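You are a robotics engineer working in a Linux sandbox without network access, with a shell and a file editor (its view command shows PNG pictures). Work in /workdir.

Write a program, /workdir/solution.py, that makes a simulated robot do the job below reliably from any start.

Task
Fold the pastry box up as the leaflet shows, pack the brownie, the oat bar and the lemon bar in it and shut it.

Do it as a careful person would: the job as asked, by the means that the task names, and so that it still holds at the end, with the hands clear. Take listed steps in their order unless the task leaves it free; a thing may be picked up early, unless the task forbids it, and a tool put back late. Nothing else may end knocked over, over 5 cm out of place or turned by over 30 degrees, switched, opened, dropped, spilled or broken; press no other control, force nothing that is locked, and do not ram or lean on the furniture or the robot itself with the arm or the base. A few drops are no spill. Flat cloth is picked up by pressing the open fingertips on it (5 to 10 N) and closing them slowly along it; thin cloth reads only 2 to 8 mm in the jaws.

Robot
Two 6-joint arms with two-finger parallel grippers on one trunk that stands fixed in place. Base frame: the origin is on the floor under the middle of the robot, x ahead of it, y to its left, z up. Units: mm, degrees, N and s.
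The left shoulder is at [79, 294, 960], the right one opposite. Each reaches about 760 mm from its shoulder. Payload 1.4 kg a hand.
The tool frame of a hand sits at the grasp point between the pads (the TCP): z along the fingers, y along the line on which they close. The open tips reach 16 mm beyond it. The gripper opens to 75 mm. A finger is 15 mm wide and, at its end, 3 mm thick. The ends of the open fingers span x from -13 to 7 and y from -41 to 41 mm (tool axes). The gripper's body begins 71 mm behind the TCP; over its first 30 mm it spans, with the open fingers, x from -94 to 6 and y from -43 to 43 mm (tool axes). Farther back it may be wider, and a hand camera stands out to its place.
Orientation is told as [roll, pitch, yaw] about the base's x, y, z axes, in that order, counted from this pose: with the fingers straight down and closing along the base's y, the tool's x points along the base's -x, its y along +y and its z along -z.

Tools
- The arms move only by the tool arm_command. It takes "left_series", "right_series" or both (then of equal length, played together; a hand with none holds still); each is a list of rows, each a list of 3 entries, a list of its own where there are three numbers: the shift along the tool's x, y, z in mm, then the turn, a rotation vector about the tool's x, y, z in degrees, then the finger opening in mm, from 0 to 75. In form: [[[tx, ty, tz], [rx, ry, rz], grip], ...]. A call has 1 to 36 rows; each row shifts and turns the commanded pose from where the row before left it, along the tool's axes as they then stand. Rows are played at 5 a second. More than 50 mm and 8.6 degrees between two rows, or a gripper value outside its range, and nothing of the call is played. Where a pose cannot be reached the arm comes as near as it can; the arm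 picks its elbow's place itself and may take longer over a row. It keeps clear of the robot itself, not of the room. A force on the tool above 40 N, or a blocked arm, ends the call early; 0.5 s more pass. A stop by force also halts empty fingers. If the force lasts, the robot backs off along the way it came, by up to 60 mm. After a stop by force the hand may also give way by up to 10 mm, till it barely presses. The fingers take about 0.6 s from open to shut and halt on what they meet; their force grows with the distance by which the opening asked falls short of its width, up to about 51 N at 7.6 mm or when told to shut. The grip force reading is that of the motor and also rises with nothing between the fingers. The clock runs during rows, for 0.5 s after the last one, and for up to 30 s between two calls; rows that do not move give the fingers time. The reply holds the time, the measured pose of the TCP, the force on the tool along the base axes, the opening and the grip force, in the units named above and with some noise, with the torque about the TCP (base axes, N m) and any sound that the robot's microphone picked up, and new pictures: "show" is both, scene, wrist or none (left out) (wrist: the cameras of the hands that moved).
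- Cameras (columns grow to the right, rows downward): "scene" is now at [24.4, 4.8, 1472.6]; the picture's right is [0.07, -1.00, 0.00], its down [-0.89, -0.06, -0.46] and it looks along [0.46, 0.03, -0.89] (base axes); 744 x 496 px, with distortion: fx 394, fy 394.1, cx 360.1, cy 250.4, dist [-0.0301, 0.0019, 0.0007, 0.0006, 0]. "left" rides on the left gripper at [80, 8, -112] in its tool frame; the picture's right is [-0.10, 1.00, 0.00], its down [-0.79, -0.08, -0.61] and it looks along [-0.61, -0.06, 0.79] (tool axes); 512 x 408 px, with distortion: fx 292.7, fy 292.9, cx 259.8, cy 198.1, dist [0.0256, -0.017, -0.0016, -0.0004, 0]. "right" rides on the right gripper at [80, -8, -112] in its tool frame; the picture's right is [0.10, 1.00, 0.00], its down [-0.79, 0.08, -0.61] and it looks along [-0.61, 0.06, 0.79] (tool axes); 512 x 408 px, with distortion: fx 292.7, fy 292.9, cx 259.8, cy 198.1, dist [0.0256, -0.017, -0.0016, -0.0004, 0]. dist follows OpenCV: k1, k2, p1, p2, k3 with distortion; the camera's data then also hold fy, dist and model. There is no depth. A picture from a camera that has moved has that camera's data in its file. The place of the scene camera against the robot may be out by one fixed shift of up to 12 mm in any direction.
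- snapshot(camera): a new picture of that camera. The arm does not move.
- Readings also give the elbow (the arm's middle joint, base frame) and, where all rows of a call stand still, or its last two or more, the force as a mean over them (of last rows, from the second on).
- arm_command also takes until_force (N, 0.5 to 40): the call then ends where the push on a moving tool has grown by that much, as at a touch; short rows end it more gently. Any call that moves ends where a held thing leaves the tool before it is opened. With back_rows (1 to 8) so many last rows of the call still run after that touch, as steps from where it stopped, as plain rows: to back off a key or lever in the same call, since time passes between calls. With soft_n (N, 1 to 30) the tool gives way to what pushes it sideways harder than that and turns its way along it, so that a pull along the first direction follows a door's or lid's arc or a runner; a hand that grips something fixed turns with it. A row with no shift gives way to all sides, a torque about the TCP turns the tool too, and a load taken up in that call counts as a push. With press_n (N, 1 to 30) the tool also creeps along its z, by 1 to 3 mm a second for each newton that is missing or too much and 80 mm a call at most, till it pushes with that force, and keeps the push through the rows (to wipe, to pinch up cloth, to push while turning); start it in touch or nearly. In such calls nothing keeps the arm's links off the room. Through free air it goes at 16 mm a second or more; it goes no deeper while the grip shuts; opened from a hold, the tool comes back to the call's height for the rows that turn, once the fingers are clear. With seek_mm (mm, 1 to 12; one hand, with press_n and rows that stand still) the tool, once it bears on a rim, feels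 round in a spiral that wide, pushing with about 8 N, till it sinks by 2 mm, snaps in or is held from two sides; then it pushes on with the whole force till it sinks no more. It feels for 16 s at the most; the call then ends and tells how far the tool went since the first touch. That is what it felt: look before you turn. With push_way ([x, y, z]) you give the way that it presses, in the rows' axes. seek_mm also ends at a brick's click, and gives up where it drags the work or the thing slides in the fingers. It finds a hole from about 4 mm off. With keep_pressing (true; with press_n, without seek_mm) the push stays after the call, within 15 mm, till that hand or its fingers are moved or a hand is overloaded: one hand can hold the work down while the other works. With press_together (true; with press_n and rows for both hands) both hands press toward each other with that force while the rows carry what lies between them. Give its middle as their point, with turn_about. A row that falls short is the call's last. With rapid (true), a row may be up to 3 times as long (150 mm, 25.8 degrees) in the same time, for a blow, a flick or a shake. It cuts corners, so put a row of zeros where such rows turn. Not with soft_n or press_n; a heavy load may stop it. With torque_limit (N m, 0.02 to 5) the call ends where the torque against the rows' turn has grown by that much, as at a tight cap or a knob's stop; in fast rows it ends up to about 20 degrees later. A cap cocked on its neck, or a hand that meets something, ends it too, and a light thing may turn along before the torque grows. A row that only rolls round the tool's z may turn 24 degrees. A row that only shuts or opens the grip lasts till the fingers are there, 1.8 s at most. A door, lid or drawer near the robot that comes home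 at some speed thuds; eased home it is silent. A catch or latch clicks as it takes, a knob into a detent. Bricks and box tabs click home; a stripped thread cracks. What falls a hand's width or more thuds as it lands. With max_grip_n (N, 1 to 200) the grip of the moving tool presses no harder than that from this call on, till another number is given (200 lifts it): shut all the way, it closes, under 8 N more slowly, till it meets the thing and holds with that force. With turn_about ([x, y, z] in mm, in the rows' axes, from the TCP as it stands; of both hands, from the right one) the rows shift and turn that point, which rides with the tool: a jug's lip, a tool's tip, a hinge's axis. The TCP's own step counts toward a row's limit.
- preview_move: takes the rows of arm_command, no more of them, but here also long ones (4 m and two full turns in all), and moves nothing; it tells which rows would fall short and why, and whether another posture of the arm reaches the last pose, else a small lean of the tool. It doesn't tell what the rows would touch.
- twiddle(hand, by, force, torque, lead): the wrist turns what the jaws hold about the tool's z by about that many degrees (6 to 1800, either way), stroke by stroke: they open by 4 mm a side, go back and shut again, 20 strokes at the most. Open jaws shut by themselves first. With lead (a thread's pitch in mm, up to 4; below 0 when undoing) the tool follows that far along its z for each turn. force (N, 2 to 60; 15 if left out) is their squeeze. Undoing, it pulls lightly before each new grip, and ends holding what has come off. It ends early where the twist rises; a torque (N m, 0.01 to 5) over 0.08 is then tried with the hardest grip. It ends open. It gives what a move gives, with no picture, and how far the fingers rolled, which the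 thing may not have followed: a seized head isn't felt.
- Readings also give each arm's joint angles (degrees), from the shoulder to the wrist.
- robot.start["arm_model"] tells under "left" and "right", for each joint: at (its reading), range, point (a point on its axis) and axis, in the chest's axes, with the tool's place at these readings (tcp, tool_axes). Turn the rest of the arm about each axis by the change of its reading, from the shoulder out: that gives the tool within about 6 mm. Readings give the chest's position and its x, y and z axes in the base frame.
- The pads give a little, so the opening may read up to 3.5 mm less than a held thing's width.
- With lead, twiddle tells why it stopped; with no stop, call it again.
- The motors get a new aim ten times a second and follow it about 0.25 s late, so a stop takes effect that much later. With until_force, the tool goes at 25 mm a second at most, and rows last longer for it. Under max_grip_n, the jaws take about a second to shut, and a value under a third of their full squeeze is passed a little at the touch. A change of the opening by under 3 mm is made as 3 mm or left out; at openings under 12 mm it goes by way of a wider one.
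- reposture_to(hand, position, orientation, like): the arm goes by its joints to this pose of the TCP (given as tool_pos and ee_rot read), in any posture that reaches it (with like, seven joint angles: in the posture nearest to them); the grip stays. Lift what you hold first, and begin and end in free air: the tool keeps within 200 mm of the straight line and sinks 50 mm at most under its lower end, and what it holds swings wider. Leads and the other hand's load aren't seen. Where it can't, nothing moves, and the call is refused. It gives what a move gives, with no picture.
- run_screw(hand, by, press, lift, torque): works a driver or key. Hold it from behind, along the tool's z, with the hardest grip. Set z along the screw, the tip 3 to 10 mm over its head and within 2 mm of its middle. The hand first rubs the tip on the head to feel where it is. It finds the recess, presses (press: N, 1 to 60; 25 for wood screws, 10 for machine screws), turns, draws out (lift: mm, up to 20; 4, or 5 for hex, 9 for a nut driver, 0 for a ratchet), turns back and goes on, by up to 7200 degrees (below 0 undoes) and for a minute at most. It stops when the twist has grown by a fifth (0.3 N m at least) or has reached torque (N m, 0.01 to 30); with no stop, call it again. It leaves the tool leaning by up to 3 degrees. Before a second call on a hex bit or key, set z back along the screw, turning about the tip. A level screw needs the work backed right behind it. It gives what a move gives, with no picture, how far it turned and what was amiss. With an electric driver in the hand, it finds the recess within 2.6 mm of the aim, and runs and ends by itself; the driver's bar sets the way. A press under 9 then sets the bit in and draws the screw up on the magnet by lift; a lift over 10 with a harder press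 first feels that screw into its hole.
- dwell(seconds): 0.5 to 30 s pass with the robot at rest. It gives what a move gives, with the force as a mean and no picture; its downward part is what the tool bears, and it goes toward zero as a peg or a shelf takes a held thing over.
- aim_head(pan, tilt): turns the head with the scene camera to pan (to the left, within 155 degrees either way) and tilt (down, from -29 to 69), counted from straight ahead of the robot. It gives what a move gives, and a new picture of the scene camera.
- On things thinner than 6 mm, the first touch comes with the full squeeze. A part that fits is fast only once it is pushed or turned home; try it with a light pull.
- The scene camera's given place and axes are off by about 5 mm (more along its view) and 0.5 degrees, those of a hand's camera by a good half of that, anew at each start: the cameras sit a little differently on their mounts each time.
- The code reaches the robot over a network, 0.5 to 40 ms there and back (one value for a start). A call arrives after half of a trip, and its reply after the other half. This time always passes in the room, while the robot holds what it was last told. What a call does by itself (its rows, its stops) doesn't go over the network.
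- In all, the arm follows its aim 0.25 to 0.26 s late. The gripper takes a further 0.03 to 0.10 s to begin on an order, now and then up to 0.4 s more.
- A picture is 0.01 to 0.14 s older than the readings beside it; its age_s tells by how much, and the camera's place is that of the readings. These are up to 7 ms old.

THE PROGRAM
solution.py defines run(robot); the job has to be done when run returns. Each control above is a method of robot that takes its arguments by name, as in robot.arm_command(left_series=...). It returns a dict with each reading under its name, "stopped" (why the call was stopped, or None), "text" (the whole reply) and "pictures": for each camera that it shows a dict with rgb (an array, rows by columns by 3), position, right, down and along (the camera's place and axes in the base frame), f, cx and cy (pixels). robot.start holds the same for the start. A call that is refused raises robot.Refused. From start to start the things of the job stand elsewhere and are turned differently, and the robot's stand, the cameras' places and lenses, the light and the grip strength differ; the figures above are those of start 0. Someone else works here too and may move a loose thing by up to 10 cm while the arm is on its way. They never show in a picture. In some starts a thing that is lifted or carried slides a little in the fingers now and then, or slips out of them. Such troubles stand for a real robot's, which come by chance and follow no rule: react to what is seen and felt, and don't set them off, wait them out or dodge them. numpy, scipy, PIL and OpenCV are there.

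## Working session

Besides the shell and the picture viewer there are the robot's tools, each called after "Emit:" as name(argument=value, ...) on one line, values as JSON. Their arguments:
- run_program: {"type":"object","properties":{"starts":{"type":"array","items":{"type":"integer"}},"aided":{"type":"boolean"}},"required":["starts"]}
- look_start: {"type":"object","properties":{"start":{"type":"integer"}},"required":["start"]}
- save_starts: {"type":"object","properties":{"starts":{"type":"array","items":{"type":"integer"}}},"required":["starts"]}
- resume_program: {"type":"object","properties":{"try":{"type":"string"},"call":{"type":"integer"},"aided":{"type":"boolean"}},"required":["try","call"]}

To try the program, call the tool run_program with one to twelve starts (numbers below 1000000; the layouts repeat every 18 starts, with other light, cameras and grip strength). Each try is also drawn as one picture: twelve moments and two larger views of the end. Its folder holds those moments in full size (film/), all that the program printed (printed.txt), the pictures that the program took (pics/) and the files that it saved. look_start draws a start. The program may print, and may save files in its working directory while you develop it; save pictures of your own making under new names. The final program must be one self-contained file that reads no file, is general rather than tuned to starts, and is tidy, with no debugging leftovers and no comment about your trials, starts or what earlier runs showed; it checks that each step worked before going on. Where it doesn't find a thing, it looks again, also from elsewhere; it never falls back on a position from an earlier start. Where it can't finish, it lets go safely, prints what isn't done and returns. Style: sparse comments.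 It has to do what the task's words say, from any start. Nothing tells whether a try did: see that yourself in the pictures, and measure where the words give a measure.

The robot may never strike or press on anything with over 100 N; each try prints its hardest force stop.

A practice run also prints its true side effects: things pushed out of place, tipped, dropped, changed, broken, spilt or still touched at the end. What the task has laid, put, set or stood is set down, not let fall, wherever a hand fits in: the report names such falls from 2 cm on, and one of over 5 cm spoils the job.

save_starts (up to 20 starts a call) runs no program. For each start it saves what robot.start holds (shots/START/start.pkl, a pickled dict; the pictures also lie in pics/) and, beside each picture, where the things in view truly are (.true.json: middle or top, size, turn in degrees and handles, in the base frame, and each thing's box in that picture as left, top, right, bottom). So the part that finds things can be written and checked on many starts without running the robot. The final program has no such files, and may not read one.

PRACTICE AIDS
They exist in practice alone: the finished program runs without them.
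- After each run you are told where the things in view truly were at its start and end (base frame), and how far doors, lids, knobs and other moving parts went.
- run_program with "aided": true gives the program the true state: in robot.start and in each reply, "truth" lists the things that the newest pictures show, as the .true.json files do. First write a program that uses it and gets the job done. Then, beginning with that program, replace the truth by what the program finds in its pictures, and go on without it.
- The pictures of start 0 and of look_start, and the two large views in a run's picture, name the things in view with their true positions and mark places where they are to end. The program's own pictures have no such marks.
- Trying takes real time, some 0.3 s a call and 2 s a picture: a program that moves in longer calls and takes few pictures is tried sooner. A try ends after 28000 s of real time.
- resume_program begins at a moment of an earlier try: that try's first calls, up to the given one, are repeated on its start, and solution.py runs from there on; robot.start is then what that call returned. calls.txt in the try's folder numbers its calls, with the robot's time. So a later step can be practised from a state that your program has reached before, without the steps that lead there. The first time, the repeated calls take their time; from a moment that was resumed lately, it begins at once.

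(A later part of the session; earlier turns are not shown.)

```bash
cd /workdir; cat src/a_geom.py src/b2_model.py
```

```text
"""Folds the pastry box, packs the three cakes and shuts the lid."""
import math

import cv2
import numpy as np
from scipy.optimize import least_squares
from scipy.spatial.transform import Rotation

X, Y, Z = np.eye(3)
TABLE = 740.0
CARD = 3.0
SIDE = {'left': 1, 'right': -1}
OTHER = {'left': 'right', 'right': 'left'}


class Failed(Exception):
    pass


def vec(*v):
    return np.array(v, float)


def unit(v):
    return np.asarray(v, float) / np.linalg.norm(v)


def rot(axis, deg):
    x, y, z = unit(axis)
    k = np.array([[0, -z, y], [z, 0, -x], [-y, x, 0]])
    t = math.radians(deg)
    return np.eye(3) + math.sin(t) * k + (1 - math.cos(t)) * k @ k


def from_rotvec(deg):
    size = np.linalg.norm(deg)
    return rot(deg, size) if size > 1e-12 else np.eye(3)


def rotvec(R):
    return Rotation.from_matrix(R).as_rotvec(degrees=True)


def sind(a):
    return math.sin(math.radians(a))


def cosd(a):
    return math.cos(math.radians(a))


def wrap(a, period=360):
    return (a + period / 2) % period - period / 2


def frame(p=(0, 0, 0), R=np.eye(3)):
    T = np.eye(4)
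    T[:3, :3], T[:3, 3] = R, p
    return T


def inv(T):
    return frame(-T[:3, :3].T @ T[:3, 3], T[:3, :3].T)


def apply(T, P):
    return np.asarray(P, float) @ T[:3, :3].T + T[:3, 3]


def blend(A, B, t):
    turn = from_rotvec(t * rotvec(A[:3, :3].T @ B[:3, :3]))
    return frame(A[:3, 3] + t * (B[:3, 3] - A[:3, 3]), A[:3, :3] @ turn)


def shifted(T, d):
    return frame(T[:3, 3] + d, T[:3, :3])


# ---------------------------------------------------------------- the arms

DOWN = np.diag([-1.0, 1, -1])
JOINT_LO = vec(-148, -88, 20, -88, 2, -118)
JOINT_HI = vec(173, 118, 175, 88, 178, 118)
UPPER, FORE, FORE_BEND = 264.0, math.hypot(245, 60), math.degrees(math.atan2(60, 245))
TIP = vec(1.5, 0, 16)


def attitude(yaw, pitch=0, roll=0):
    """Fingers down and the camera behind, heading yaw; pitch swings the tips ahead, roll to the left."""
    return rot(Z, yaw) @ rot(Y, -pitch) @ rot(X, roll) @ DOWN


def tip_at(p, R, point=TIP):
    return frame(np.asarray(p, float) - R @ point, R)


def skeleton(side, q):
    """The tool's pose and the places of shoulder, elbow and both wrist joints."""
    s = SIDE[side]
    out = vec(cosd(q[0]), -s * sind(q[0]), 0)
    across = vec(-out[1], out[0], 0)
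    shoulder = vec(60, 300 * s, 960) + 20 * out
    elbow = shoulder + UPPER * (out * sind(q[1]) + Z * cosd(q[1]))
    a = q[1] + q[2] - FORE_BEND
    wrist = elbow + FORE * (out * sind(a) + Z * cosd(a))
    a = q[1] + q[2] + q[3]
    link = out * sind(a) + Z * cosd(a)
    x0 = out * cosd(a) - Z * sind(a)
    z = link * sind(q[4]) - s * across * cosd(q[4])
    y0 = link * s * cosd(q[4]) + across * sind(q[4])
    x = x0 * cosd(q[5]) - s * y0 * sind(q[5])
    y = s * x0 * sind(q[5]) + y0 * cosd(q[5])
    knuckle = wrist + 74 * link
    return frame(knuckle + 44 * x + 166.3 * z, np.array([x, y, z]).T), (shoulder, elbow, wrist, knuckle)


def joints_for(side, T):
    s = SIDE[side]
    x, z = T[:3, 0], T[:3, 2]
    w = T[:3, 3] - 44 * x - 166.3 * z - vec(60, 300 * s, 960)
    az = math.atan2(w[1], w[0])
    out = vec(math.cos(az), math.sin(az), 0)
    across = vec(-out[1], out[0], 0)
    pitch = wrap(math.degrees(math.atan2(-z[2], z @ out)) - 90) + 90
    swing = math.degrees(math.asin(max(-1, min(1, z @ across))))
    r, h = math.hypot(w[0], w[1]) - 20 - 74 * cosd(pitch), w[2] + 74 * sind(pitch)
    c = (r * r + h * h - UPPER ** 2 - FORE ** 2) / (2 * UPPER * FORE)
    if abs(c) > 1:
        return None
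    bend = math.acos(c)
    q1 = math.degrees(math.atan2(r, h) - math.atan2(FORE * math.sin(bend), UPPER + FORE * c))
    q2 = math.degrees(bend) + FORE_BEND
    x0 = -out * sind(pitch) - Z * cosd(pitch)
    y0 = across * cosd(swing) - (out * cosd(pitch) - Z * sind(pitch)) * sind(swing)
    roll = math.degrees(math.atan2(x @ y0, x @ x0))
    return vec(-s * math.degrees(az), q1, q2, pitch + 90 - q1 - q2, 90 + s * swing, -s * roll)


def slack(side, T):
    """Degrees that the tightest joint has left at this pose."""
    q = joints_for(side, T)
    return -99.0 if q is None else float(min((q - JOINT_LO).min(), (JOINT_HI - q).min()))


def gravity_levers(side, q):
    """The weight's torque on each joint, in N m."""
    T, (shoulder, elbow, wrist, knuckle) = skeleton(side, q)
    s = SIDE[side]
    across = vec(s * sind(q[0]), cosd(q[0]), 0)
    link = (knuckle - wrist) / 74
    masses = [(12, (shoulder + elbow) / 2), (10, (elbow + wrist) / 2), (5, knuckle), (9, apply(T, (-40, 0, -105)))]
    pivots = [(shoulder, across), (elbow, across), (wrist, across), (knuckle, s * np.cross(link, across))]
    torque = np.zeros(6)
    for i, (p, axis) in enumerate(pivots):
        moment = sum(m * (c - p) for m, c in masses[i:])
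        torque[i + 1] = (moment[0] * axis[1] - moment[1] * axis[0]) / 1000
    return torque


# Spheres (x, y, z, radius) in the tool frame; a finger's y counts from its pad.
FINGER = np.array([(1.5, 2, 11, 6), (-4, 3, 0, 11), (-3, 5, -18, 11), (-22, 5, -16, 11), (-5, 9, -38, 14),
                   (-32, 9, -38, 14), (-48, 9, -46, 14), (-7, 12, -60, 16), (-40, 12, -62, 16), (-76, 12, -65, 16)], float)
PALM = np.array([(x, y, -84, 22) for x in (-11, -42, -73) for y in (-23, 23)]
                + [(-43, 0, z, 31) for z in (-110, -140, -170)] + [(-80, 0, -108, 18)]
                + [(10, 0, -125, 9), (35, 0, -125, 9), (60, 0, -125, 9), (88, 0, -122, 18)], float)


def hand_spheres(T, opening):
    fingers = FINGER + (0, opening / 2, 0, 0)
    local = np.vstack([fingers, fingers * (1, -1, 1, 1), PALM])
    return np.c_[apply(T, local[:, :3]), local[:, 3]]


def arm_spheres(side, T, opening):
    """Spheres that cover the hand and its arm, or None where the arm does not reach."""
    q = joints_for(side, T)
    if q is None:
        return None
    _, (shoulder, elbow, wrist, knuckle) = skeleton(side, q)
    across = vec(SIDE[side] * sind(q[0]), cosd(q[0]), 0)
    links = [(*(knuckle - 46 * np.cross(across, knuckle - wrist) / 74), 42), (*(wrist + knuckle) / 2, 38), (*wrist, 45)]
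    links += [(*(wrist + t * (elbow - wrist)), 44) for t in (0.2, 0.4, 0.6)]
    links += [(*(wrist + t * (elbow - wrist)), 60) for t in (0.8, 1)]
    links += [(*(shoulder + t * (elbow - shoulder)), 45) for t in (0.5, 0.75)]
    return np.vstack([hand_spheres(T, opening), links])


def gap(a, b):
    return float((np.linalg.norm(a[:, None, :3] - b[:, :3], axis=2) - a[:, None, 3] - b[:, 3]).min())


# ---------------------------------------------------------------- cameras

class View:
    """A picture with its lens; T is the camera's pose."""

    def __init__(self, picture, T=None):
        self.rgb = np.asarray(picture['rgb'])
        axes = np.array([picture['right'], picture['down'], picture['along']], float).T
        self.told = frame(picture['position'], Rotation.from_matrix(axes).as_matrix())
        self.T = self.told if T is None else T
        self.K = np.array([[picture['f'], 0, picture['cx']],
                           [0, picture.get('fy', picture['f']), picture['cy']], [0, 0, 1]], float)
        self.D = np.array(picture.get('dist', np.zeros(5)), float)

    def pixels(self, P, T=None):
        T = self.T if T is None else T
        Q = (np.asarray(P, float) - T[:3, 3]) @ T[:3, :3]
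        depth = np.maximum(Q[..., 2], 1e-3)
        x, y = np.clip(Q[..., 0] / depth, -1.6, 1.6), np.clip(Q[..., 1] / depth, -1.6, 1.6)
        r = x * x + y * y
        k1, k2, p1, p2, k3 = self.D
        f = 1 + r * (k1 + r * (k2 + r * k3))
        u = x * f + 2 * p1 * x * y + p2 * (r + 2 * x * x)
        v = y * f + p1 * (r + 2 * y * y) + 2 * p2 * x * y
        return np.stack([self.K[0, 0] * u + self.K[0, 2], self.K[1, 1] * v + self.K[1, 2]], -1)

    def inside(self, uv, border=5):
        h, w = self.rgb.shape[:2]
        return (uv[..., 0] > border) & (uv[..., 0] < w - 1 - border) & \
               (uv[..., 1] > border) & (uv[..., 1] < h - 1 - border)

    def rays(self, uv):
        n = cv2.undistortPoints(np.asarray(uv, float).reshape(-1, 1, 2), self.K, self.D).reshape(-1, 2)
        return np.c_[n, np.ones(len(n))] @ self.T[:3, :3].T

    def at_height(self, uv, z):
        r = self.rays(uv)
        return self.T[:3, 3] + r * ((z - self.T[2, 3]) / r[:, 2])[:, None]


def sample(image, uv, border=cv2.BORDER_REPLICATE):
    uv = np.asarray(uv, np.float32)
    if uv.ndim == 2:
        return sample(image, uv[:, None], border)[:, 0]
    return cv2.remap(image, uv[..., 0], uv[..., 1], cv2.INTER_LINEAR, borderMode=border)
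# ---------------------------------------------------------------- the folded box

def mirrored(half):
    return half + [(-x, y) for x, y in half[::-1]]


def about(p, axis, deg):
    R = rot(axis, deg)
    return frame(p - R @ p, R)


class Panel:
    """A panel of the blank; hinge is a point of its crease and out leads from there over the panel."""

    def __init__(self, parent, hinge, out, outline):
        self.parent, self.hinge, self.out = parent, vec(*hinge, CARD / 2), vec(*out, 0)
        self.axis = np.cross(self.out, Z)
        self.outline = np.array([(x, y, CARD / 2) for x, y in outline], float)
        self.low, self.high = self.outline.min(0), self.outline.max(0)
        self.reach = ((self.outline - self.hinge) @ self.out).max()


def all_panels():
    panels = {
        'base': Panel(None, (0, 0), (0, 1), mirrored([(91.3, -96.7), (91.3, 96.7)])),
        'front': Panel('base', (0, -96.7), (0, -1), mirrored([(92.8, -96.7), (92.8, -152)])),
        'top': Panel('front', (0, -152), (0, -1), mirrored([(88.5, -152), (88.5, -158.5)])),
        'inner': Panel('top', (0, -158.5), (0, -1), mirrored([(88.5, -158.5), (85.7, -212)])),
        'back': Panel('base', (0, 96.7), (0, 1), mirrored([(91.5, 96.7), (91.5, 151.9)])),
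        'lid': Panel('back', (0, 151.9), (0, 1), mirrored([(86.8, 151.9), (86.8, 334)])),
        'flap': Panel('lid', (0, 334), (0, 1), mirrored([(82.8, 334), (71.2, 381.6)]))}
    for name, s in (('near', -1), ('far', 1)):
        def flip(points):
            return [(s * x, y) for x, y in points]

        side = name + ' side'
        panels[side] = Panel('base', (s * 91.3, 0), (s, 0), flip([(91.3, -93.5), (146.6, -93.5), (146.6, 93.5), (91.3, 93.5)]))
        for ear, t, end in (('front', -1, 153.4), ('back', 1, 151.7)):
            corners = [(94.5, 93.5), (144.6, 93.5), (144.6, 132), (135.3, end), (94.5, end)]
            panels[f'{name} {ear} ear'] = Panel(side, (s * 120, t * 93.5), (0, t), flip([(x, t * y) for x, y in corners]))
        corners = [(86.8, 155), (98.6, 160.3), (110.8, 170.2), (123, 187.4), (134.2, 209.5), (134.2, 310), (86.8, 328.4)]
        panels[name + ' wing'] = Panel('lid', (s * 86.8, 260), (s, 0), flip(corners))
    return panels


PANELS = all_panels()


def folded(angles, name):
    """Takes a panel's points from the flat blank to their places in the box frame."""
    p = PANELS[name]
    if p.parent is None:
        return np.eye(4)
    return folded(angles, p.parent) @ about(p.hinge, p.axis, angles.get(name, 0))


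def panel_gap(spheres, angles, names):
    """How far spheres in the box frame keep from these panels."""
    least = 999.0
    for name in names:
        P = apply(inv(folded(angles, name)), spheres[:, :3])
        d = np.linalg.norm(P - np.clip(P, PANELS[name].low, PANELS[name].high), axis=1)
        least = min(least, (d - spheres[:, 3]).min() - CARD / 2)
    return least
```

```bash
cd /workdir; cat src/b_blank.py src/c_rig.py
```

```text
# ---------------------------------------------------------------- the flat blank
# Box frame: origin on the table under the base's middle, +y toward the lid.

# Marks on one half of the blank: x0, y0, x1, y1, kind (0 cut edge, 1 slit or slot, 2 crease).
MARKS = [
    (0, -212, 32, -212, 0), (38, -215, 66, -215, 0), (72, -212, 85.7, -212, 0), (85.7, -212, 88.5, -160, 0),
    (95, -153.4, 135, -153.4, 0), (135.6, -151.3, 144.7, -133, 0), (144.6, -131, 144.6, -95, 0),
    (146.6, -93, 146.6, 93, 0), (144.6, 95, 144.6, 131, 0), (145.2, 131, 135.3, 151.2, 0),
    (135, 151.7, 100, 151.7, 0), (98.6, 160.3, 110.8, 170, 0), (110.9, 170.4, 122.9, 187.3, 0),
    (123.2, 187.5, 134.2, 209, 0), (134.2, 210, 134.2, 309, 0), (131.5, 311, 88.5, 327.7, 0),
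    (82.6, 335.5, 71.5, 380.1, 0), (71, 381.6, 0, 381.6, 0), (93.6, -97, 93.6, -149, 1), (93.2, 97, 93.2, 147, 1),
    (36, -90, 70, -90, 1), (0, -96.8, 88, -96.8, 2), (0, 96.7, 88, 96.7, 2), (91.3, -85, 91.3, 85, 2),
    (0, 151.9, 84, 151.9, 2), (0, 334, 80, 334, 2), (86.8, 165, 86.8, 325, 2), (98, 93.4, 143, 93.4, 2),
    (98, -93.5, 143, -93.5, 2)]
HALF_OUTLINE = [(86, -212), (88.5, -153), (135, -153), (146, -131), (146, 131), (135, 152), (87, 152), (111, 170),
                (134, 209), (134, 310), (84, 330), (71, 381.6)]
OUTLINE = np.array(HALF_OUTLINE + [(-x, y) for x, y in HALF_OUTLINE[::-1]], float)


def mark_points():
    rows = []
    for x0, y0, x1, y1, kind in MARKS:
        a, b = vec(x0, y0), vec(x1, y1)
        e = unit(b - a)
        for t in np.arange(2.5, np.linalg.norm(b - a) - 2.4, 4):
            x, y = a + e * t
            rows += [(s * x, y, CARD, s * e[1], -e[0], 0, kind) for s in (1, -1)]
    rows = np.array(rows)
    return rows[:, :3], rows[:, 3:6], rows[:, 6].astype(int)


MARK_AT, MARK_OUT, MARK_KIND = mark_points()


def warmth(rgb, blur=0.8):
    f = cv2.GaussianBlur(rgb.astype(np.float32), (0, 0), blur)
    return np.ascontiguousarray(f[..., 0] - f[..., 2]), np.ascontiguousarray(f[..., 0])


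def find_blank(view):
    """Coarse pose of the flat blank: its outline laid over the card's colour, seen from above."""
    cell = 5.0
    gx, gy = np.meshgrid(np.arange(-300, 1100, cell), np.arange(-900, 1000, cell))
    top = sample(view.rgb.astype(np.float32), view.pixels(np.stack([gx, gy, np.full_like(gx, TABLE)], -1)),
                 cv2.BORDER_CONSTANT)
    top = cv2.GaussianBlur(top, (0, 0), 0.8) + 1
    tint, light = np.log(top[..., 0] / top[..., 2]), top[..., 0]
    near = (gx > 150) & (gx < 650) & (abs(gy) < 450) & (light > 50)
    grey, brown = np.percentile(tint[near], [25, 90])
    card = np.clip((tint - grey) / (brown - grey), 0, 1)
    card[light < 0.5 * np.median(light[near & (card > 0.8)])] = 0.3
    card = card.astype(np.float32) - 0.3
    best = None
    for yaw in range(0, 360, 3):
        shape = np.zeros((181, 181), np.uint8)
        corners = OUTLINE @ rot(Z, yaw)[:2, :2].T / cell + 90
        cv2.fillPoly(shape, [np.round(corners).astype(np.int32)], 1)
        ring = cv2.dilate(shape, np.ones((11, 11), np.uint8)) - shape
        pattern = shape / shape.sum() - 1.0 * ring / ring.sum()
        score = cv2.matchTemplate(card, pattern.astype(np.float32), cv2.TM_CCORR)
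        _, peak, _, (i, j) = cv2.minMaxLoc(score)
        if best is None or peak > best[0]:
            best = peak, frame((gx[j + 90, i + 90], gy[j + 90, i + 90], TABLE), rot(Z, yaw))
    return best


def match_marks(view, T, reach, use=None):
    """Where the blank's marks show within reach pixels of where a camera at T (box frame) expects them."""
    if not hasattr(view, 'warm'):
        view.warm, view.red = warmth(view.rgb)
        view.soft = cv2.GaussianBlur(view.red, (0, 0), 1.0)
    pick = np.ones(len(MARK_AT), bool) if use is None else use
    P, out, kind = MARK_AT[pick].copy(), MARK_OUT[pick], MARK_KIND[pick]
    P[(((T[:3, 3] - P) * out).sum(1) > 0) & (kind == 0), 2] = 0
    uv = view.pixels(P, T)
    ok = view.inside(uv, 6)
    P, out, kind, uv = P[ok], out[ok], kind[ok], uv[ok]
    if len(P) < 10:
        return P[:0], uv[:0], uv[:0], kind[:0]
    along = view.pixels(P + np.cross(Z, out), T) - uv
    n = np.c_[along[:, 1], -along[:, 0]] / np.linalg.norm(along, axis=1)[:, None]
    scale = ((view.pixels(P + out, T) - uv) * n).sum(1)
    n *= np.sign(scale)[:, None]
    t = np.arange(-reach, reach + 0.01, 0.5)

    def at(image, d):
        return sample(image, uv[:, None] + (t + np.reshape(d, (-1, 1)))[..., None] * n[:, None])

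    level = np.percentile(sample(view.warm, view.pixels(P - 8 * out, T)), 70) + 1e-3
    edge = (at(view.warm, -1) - at(view.warm, 1)) / level * (at(view.red, 3) > 0.42 * at(view.red, -3))
    w = np.maximum(2.5, 4 * abs(scale))
    middle = (at(view.soft, 0) + at(view.soft, w / 4) + at(view.soft, -w / 4)) / 3
    beside = np.minimum(at(view.soft, -w), at(view.soft, w))
    line = (0.5 * (at(view.soft, -w) + at(view.soft, w)) - middle) / (beside + 1)
    line *= np.minimum(at(view.warm, -w), at(view.warm, w)) > 0.5 * level
    gain = np.where(kind[:, None] == 0, edge, line)
    k, i = gain.argmax(1), np.arange(len(P))
    ok = (gain[i, k] > np.choose(kind, [0.2, 0.06, 0.025])) & (k > 0) & (k < len(t) - 1)
    k = np.clip(k, 1, len(t) - 2)
    a, b, c = gain[i, k - 1], gain[i, k], gain[i, k + 1]
    found = uv + n * (t[k] + 0.25 * (a - c) / np.minimum(a - 2 * b + c, -1e-6))[:, None]
    return P[ok], found[ok], n[ok], kind[ok]


def mark_errors(view, T, match):
    P, found, n, kind = match
    return ((view.pixels(P, T) - found) * n).sum(1) * np.where(kind == 2, 0.5, 1)


def solve(errors, spread, soft, start=None, rounds=4):
    """Robust Gauss-Newton fit; spread is how far each unknown is expected to lie from zero."""
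    spread = np.asarray(spread, float)
    x = np.zeros(len(spread)) if start is None else np.array(start, float)
    for _ in range(rounds):
        e = errors(x)
        J = np.array([(errors(x + d) - e) / 1e-3 for d in np.eye(len(x)) * 1e-3]).T
        w = 1 / (1 + (e / soft) ** 2) ** 2 / (4 * soft) ** 2
        x = x - np.linalg.solve(J.T @ (J * w[:, None]) + np.diag(spread ** -2), J.T @ (w * e) + x / spread ** 2)
    return x


def nudge(x):
    return frame(x[:3], from_rotvec(x[3:6]))


def locate_camera(view, T, reaches=(28, 28, 14, 7, 3), use=None):
    """The camera's pose in the box frame, fitted to the marks from the guess T."""
    x, match = np.zeros(6), None
    for reach in reaches:
        match = match_marks(view, T @ nudge(x), reach, use)
        if len(match[0]) < 15:
            return T, match, 0
        x = solve(lambda y: mark_errors(view, T @ nudge(y), match), [12] * 3 + [4] * 3, reach / 4, x)
    T = T @ nudge(x)
    return T, match, int((abs(mark_errors(view, T, match)) < 0.7).sum())


def locate_blank(view, box, reaches=(12, 8, 4, 3), use=None):
    """The box's pose on the table, fitted to the marks from the guess box."""
    def placed(x):
        return box @ frame((x[0], x[1], 0), rot(Z, x[2]))

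    x, match = np.zeros(3), None
    for reach in reaches:
        match = match_marks(view, inv(placed(x)) @ view.T, reach, use)
        if len(match[0]) < 15:
            return box, 0
        x = solve(lambda y: mark_errors(view, inv(placed(y)) @ view.T, match), [30, 30, 10], reach / 4, x)
    return placed(x), int((abs(mark_errors(view, inv(placed(x)) @ view.T, match)) < 0.8).sum())


def finger_tip(view, guess):
    """The pixel of a dark fingertip that points up in the picture, in front of the card."""
    u, v = np.round(guess).astype(int)
    patch = cv2.GaussianBlur(view.rgb[v - 22:v + 30, u - 26:u + 27, 0].astype(np.float32), (0, 0), 0.6)
    bright, dark = np.median(patch[:20]), np.percentile(patch[-10:], 8)
    if dark > 0.65 * bright:
        return None
    cover = np.clip((bright - patch) / (bright - dark), 0, 1)
    solid = cv2.morphologyEx((cover > 0.5).astype(np.uint8), cv2.MORPH_OPEN, np.ones((3, 3), np.uint8))
    _, labels = cv2.connectedComponents(solid)
    low = labels[-1][labels[-1] > 0]
    if not len(low):
        return None
    finger = labels == np.bincount(low).argmax()
    top = np.flatnonzero(finger.any(1))[0]
    cover *= cv2.dilate(finger.astype(np.uint8), np.ones((5, 5), np.uint8))
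    width = cover.sum(1)
    if not 4 < top < 38 or width[top + 3] > 12:
        return None
    row = np.interp(2.5, np.maximum.accumulate(width[top - 3:top + 4]), np.arange(top - 3, top + 4))
    rows = slice(top, top + 3)
    column = (cover[rows] * np.arange(53)).sum() / cover[rows].sum()
    return vec(u - 26 + column, v - 22 + row)
# ---------------------------------------------------------------- moving the robot

def read_pose(reading, side):
    turn = Rotation.from_euler('xyz', reading[side + '_ee_rot'], degrees=True).as_matrix()
    return frame(reading[side + '_tool_pos'], turn @ DOWN)


def read_joints(reading, side):
    q = joints_for(side, read_pose(reading, side))
    return np.delete(np.array(reading[side + '_joint angles'], float), 2) if q is None else q


class Hand:
    """Keeps the commanded pose and translates between true and read poses."""
    # Unknowns: joint offsets, joint give under weight, the arm's base, the camera's mount.
    USUAL = np.array([0] * 6 + [0.03, 0.12, 0.32, 0.05] + [0, 0, 0, 0.15, -0.5] + [0] * 6, float)
    SPREAD = np.array([1, 1, 1, 2.5, 2.5, 2.5] + [0.05, 0.12, 0.12, 0.15] + [14, 12, 5, 0.4, 0.5]
                      + [3, 3, 5, 0.3, 0.3, 0.3])

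    def __init__(self, side, reading):
        self.side = side
        self.lens = inv(read_pose(reading, side)) @ View(reading['pictures'][side]).told
        self.command = read_pose(reading, side)
        self.grip = float(np.clip(reading[side + '_opening'], 0, 75))
        self.adopt(np.zeros(len(self.SPREAD)))

    def adopt(self, x):
        self.errors = x
        x = x + self.USUAL
        root = frame((60, 300 * SIDE[self.side], 960))
        self.offset, self.flex = x[:6], np.r_[0, x[6:10], 0]
        self.base = root @ nudge(np.r_[x[10:15], 0]) @ inv(root)
        self.mount = self.lens @ nudge(x[15:])

    def bend(self, q):
        return self.offset + self.flex * gravity_levers(self.side, q)

    def true(self, q):
        return self.base @ skeleton(self.side, q + self.bend(q))[0]

    def as_read(self, T):
        q = joints_for(self.side, inv(self.base) @ T)
        if q is None:
            raise Failed(f'the {self.side} hand cannot reach {np.round(T[:3, 3])}')
        return skeleton(self.side, q - self.bend(q - self.bend(q)))[0]

    def camera(self, q):
        return self.true(q) @ self.mount


class Rig:
    def __init__(self, robot):
        self.robot = robot
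        self.reading = robot.start
        self.hands = {side: Hand(side, robot.start) for side in SIDE}
        self.aim = {side: self.pose(side) for side in SIDE}
        self.head_error = np.zeros(6)

    def pose(self, side):
        return self.hands[side].true(read_joints(self.reading, side))

    def tip(self, side):
        return apply(self.pose(side), TIP)

    def play(self, paths, grips=None, **options):
        """Plays lists of true poses, one a row; a grip is a number or one number a row."""
        count = max(len(p) for p in paths.values())
        rows = {}
        for side, path in paths.items():
            hand = self.hands[side]
            grip = (grips or {}).get(side, hand.grip)
            grip = list(grip) if np.ndim(grip) else [grip]
            rows[side] = [(T, hand.as_read(T), float(np.clip(grip[min(i, len(grip) - 1)], 0, 75)))
                          for i, T in enumerate(path + path[-1:] * (count - len(path)))]
        pending = []
        last = {side: self.hands[side].command for side in paths}
        for i in range(count):
            parts = max(steps_between(last[s], rows[s][i][1], 49, 8.5) for s in paths)
            pending += [{s: (rows[s][i][0], blend(last[s], rows[s][i][1], (k + 1) / parts), rows[s][i][2])
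                         for s in paths} for k in range(parts)]
            last = {s: rows[s][i][1] for s in paths}
        while pending:
            batch, pending = pending[:36], pending[36:]
            series = {side + '_series': [] for side in paths}
            for row in batch:
                for side, (T, command, grip) in row.items():
                    hand = self.hands[side]
                    step = inv(hand.command) @ command
                    series[side + '_series'].append([step[:3, 3].tolist(), rotvec(step[:3, :3]).tolist(), grip])
                    hand.command, hand.grip, self.aim[side] = command, grip, T
            self.reading = self.robot.arm_command(**series, **options)
            if self.reading['stopped']:
                for side in paths:
                    self.hands[side].command = read_pose(self.reading, side)
                    self.aim[side] = self.pose(side)
                return False
        return True

    def line(self, side, *poses, step=40, turn=8):
        path, start = [], self.aim[side]
        for T in poses:
            n = steps_between(start, T, step, turn)
            path += [blend(start, T, (k + 1) / n) for k in range(n)]
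            start = T
        return path

    def move(self, side, *poses, grip=None, step=40, turn=8, **options):
        grips = None if grip is None else {side: grip}
        return self.play({side: self.line(side, *poses, step=step, turn=turn)}, grips, **options)

    def swing(self, side, T, floor):
        """A path by the joints, with the fingertips kept above floor."""
        a, b = joints_for(side, self.aim[side]), joints_for(side, T)
        if a is None or b is None:
            return self.line(side, T)
        n = max(steps_between(self.aim[side], T, 40, 7), int(abs(b - a).max() / 7) + 1)
        path = [skeleton(side, a + (b - a) * (k + 1) / n)[0] for k in range(n)]
        return [shifted(P, Z * max(0, floor - apply(P, TIP)[2])) for P in path[:-1]] + [T]

    def set_grip(self, side, opening, **options):
        return self.play({side: [self.aim[side]] * 2}, {side: opening}, **options)

    def look(self, camera):
        view = View(self.robot.snapshot(camera=camera)['pictures'][camera])
        if camera == 'scene':
            view.T = view.told @ nudge(self.head_error)
        else:
            view.q = read_joints(self.reading, camera)
            view.T = self.hands[camera].camera(view.q)
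        return view


def steps_between(A, B, step, turn):
    angle = np.linalg.norm(rotvec(A[:3, :3].T @ B[:3, :3]))
    return max(1, math.ceil(max(np.linalg.norm(B[:3, 3] - A[:3, 3]) / step, angle / turn) - 1e-9))


def park_pose(side):
    return tip_at((250, 380 * SIDE[side], 930), attitude(15 * SIDE[side]))


# ---------------------------------------------------------------- calibration on the blank

def pose_spread(view, T, match):
    """Whitening matrix for the error of a camera pose that was fitted to these marks."""
    e = mark_errors(view, T, match)
    J = np.array([(mark_errors(view, T @ nudge(d), match) - e) / 1e-3 for d in np.eye(6) * 1e-3]).T
    J = J[abs(e) < 0.7]
    cover = np.linalg.inv(J.T @ J / 0.8 ** 2 + 1e-4 * np.eye(6))
    if hasattr(view, 'q'):
        cover += np.diag([0.45 ** 2] * 3 + [0.12 ** 2] * 3)
    return np.linalg.inv(np.linalg.cholesky(cover))


def calibrate(hand, shots, tips):
    """Fits the arm's errors to camera poses (joints, pose, whitening) and fingertips (view, point, pixel)."""
    def errors(x):
        hand.adopt(x)
        out = []
        for q, T, whiten in shots:
            d = inv(T) @ hand.camera(q)
            out += list(whiten @ np.r_[d[:3, 3], rotvec(d[:3, :3])])
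        for view, point, pixel in tips:
            out += list((view.pixels(point, hand.mount) - pixel) / 0.8)
        return np.r_[out, x / hand.SPREAD]

    fit = least_squares(errors, hand.errors, loss='soft_l1', f_scale=3, x_scale=hand.SPREAD, max_nfev=8)
    hand.adopt(fit.x)
    return fit.fun


def calibrate_head(rig, view):
    """Fits the scene camera's error and the blank's place to one picture of the blank."""
    box, count = locate_blank(view, find_blank(view)[1])
    T, match, count = locate_camera(view, inv(box) @ view.T, (4, 3))
    if count < 120:
        return None
    whiten = pose_spread(view, T, match)

    def errors(x):
        d = inv(box @ frame((x[0], x[1], 0), rot(Z, x[2])) @ T) @ view.told @ nudge(x[3:])
        return np.r_[whiten @ np.r_[d[:3, 3], rotvec(d[:3, :3])], x[3:] / (7, 7, 9, 0.5, 0.5, 0.5)]

    x = least_squares(errors, np.zeros(9)).x
    rig.head_error = x[3:]
    return box @ frame((x[0], x[1], 0), rot(Z, x[2]))


def calibration_poses(side, box, count):
    """Reachable poses from which the hand's camera sees much of the blank, as different as may be."""
    found = []
    for x in (-90, -30, 30, 90):
        for y in range(-200, 330, 50):
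            p = apply(box, (x, y, 75))
            heading = math.degrees(math.atan2(p[1] - 300 * SIDE[side], p[0] - 60))
            for turn, pitch, roll in ((0, 0, 0), (55, 0, 0), (-55, 0, 0), (0, 35, 0), (30, 10, 28), (-30, 10, -28)):
                T = tip_at(p, attitude(heading + turn, pitch, roll))
                camera = apply(T, (80, 0, -112))
                ray = T[:3, :3] @ vec(-0.35, 0, 0.94)
                centre = apply(inv(box), camera + ray * (TABLE - camera[2]) / ray[2])
                if slack(side, T) > 10 and abs(centre[0]) < 70 and -150 < centre[1] < 230 and clear_of_trunk(T):
                    found.append((T, joints_for(side, T)))
    if not found:
        return []
    q = np.array([f[1] for f in found]) * (2, 2, 1, 1, 1, 0.5)
    chosen = [int(np.linalg.norm(q - q.mean(0), axis=1).argmin())]
    while len(chosen) < min(count, len(found)):
        chosen.append(int(np.min([np.linalg.norm(q - q[i], axis=1) for i in chosen], 0).argmax()))
    return [found[i][0] for i in sorted(chosen, key=lambda i: q[i][5])]


def clear_of_trunk(T):
    corners = apply(T, [(95, 0, -112), (0, 45, -70), (0, -45, -70), (-94, 45, -70), (-94, -45, -70), (0, 0, 0)])
    return corners[:, 0].min() > 175


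def survey(rig):
    """Finds the blank and calibrates both arms and all cameras on it."""
    rig.play({side: rig.swing(side, park_pose(side), 900) for side in SIDE}, dict.fromkeys(SIDE, 0))
    box = calibrate_head(rig, rig.look('scene'))
    for side, hand in rig.hands.items():
        shots, tips = [], []
        for i, pose in enumerate(calibration_poses(side, box, 9)):
            rig.play({side: rig.swing(side, pose, TABLE + 70) + [pose]}, {side: 75 * (i % 2)})
            view = rig.look(side)
            T, match, count = locate_camera(view, inv(box) @ view.T)
            if count < 60:
                continue
            shots.append((view.q, box @ T, pose_spread(view, T, match)))
            view.T = T
            tips += see_tips(hand, view, rig.reading[side + '_opening'])
            hand.fit = calibrate(hand, shots, tips)
        hand.shots, hand.tips = shots, tips
        rig.play({side: rig.swing(side, park_pose(side), TABLE + 70)}, {side: 0})
    return box


def see_tips(hand, view, opening):
    """Fingertips that stand out against the card, in a view placed in the box frame."""
    points = [vec(6, 0, 16)] if opening < 4 else [vec(6, s * (opening / 2 + 0.9), 16) for s in (1, -1)]
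    seen = []
    for point in points:
        guess = view.pixels(point, hand.lens)
        x, y, _ = view.at_height(guess, CARD)[0]
        pixel = finger_tip(view, guess)
        if pixel is not None and cv2.pointPolygonTest(OUTLINE.astype(np.float32), (x, y), True) > 18:
            seen.append((view, point, pixel))
    return seen
```

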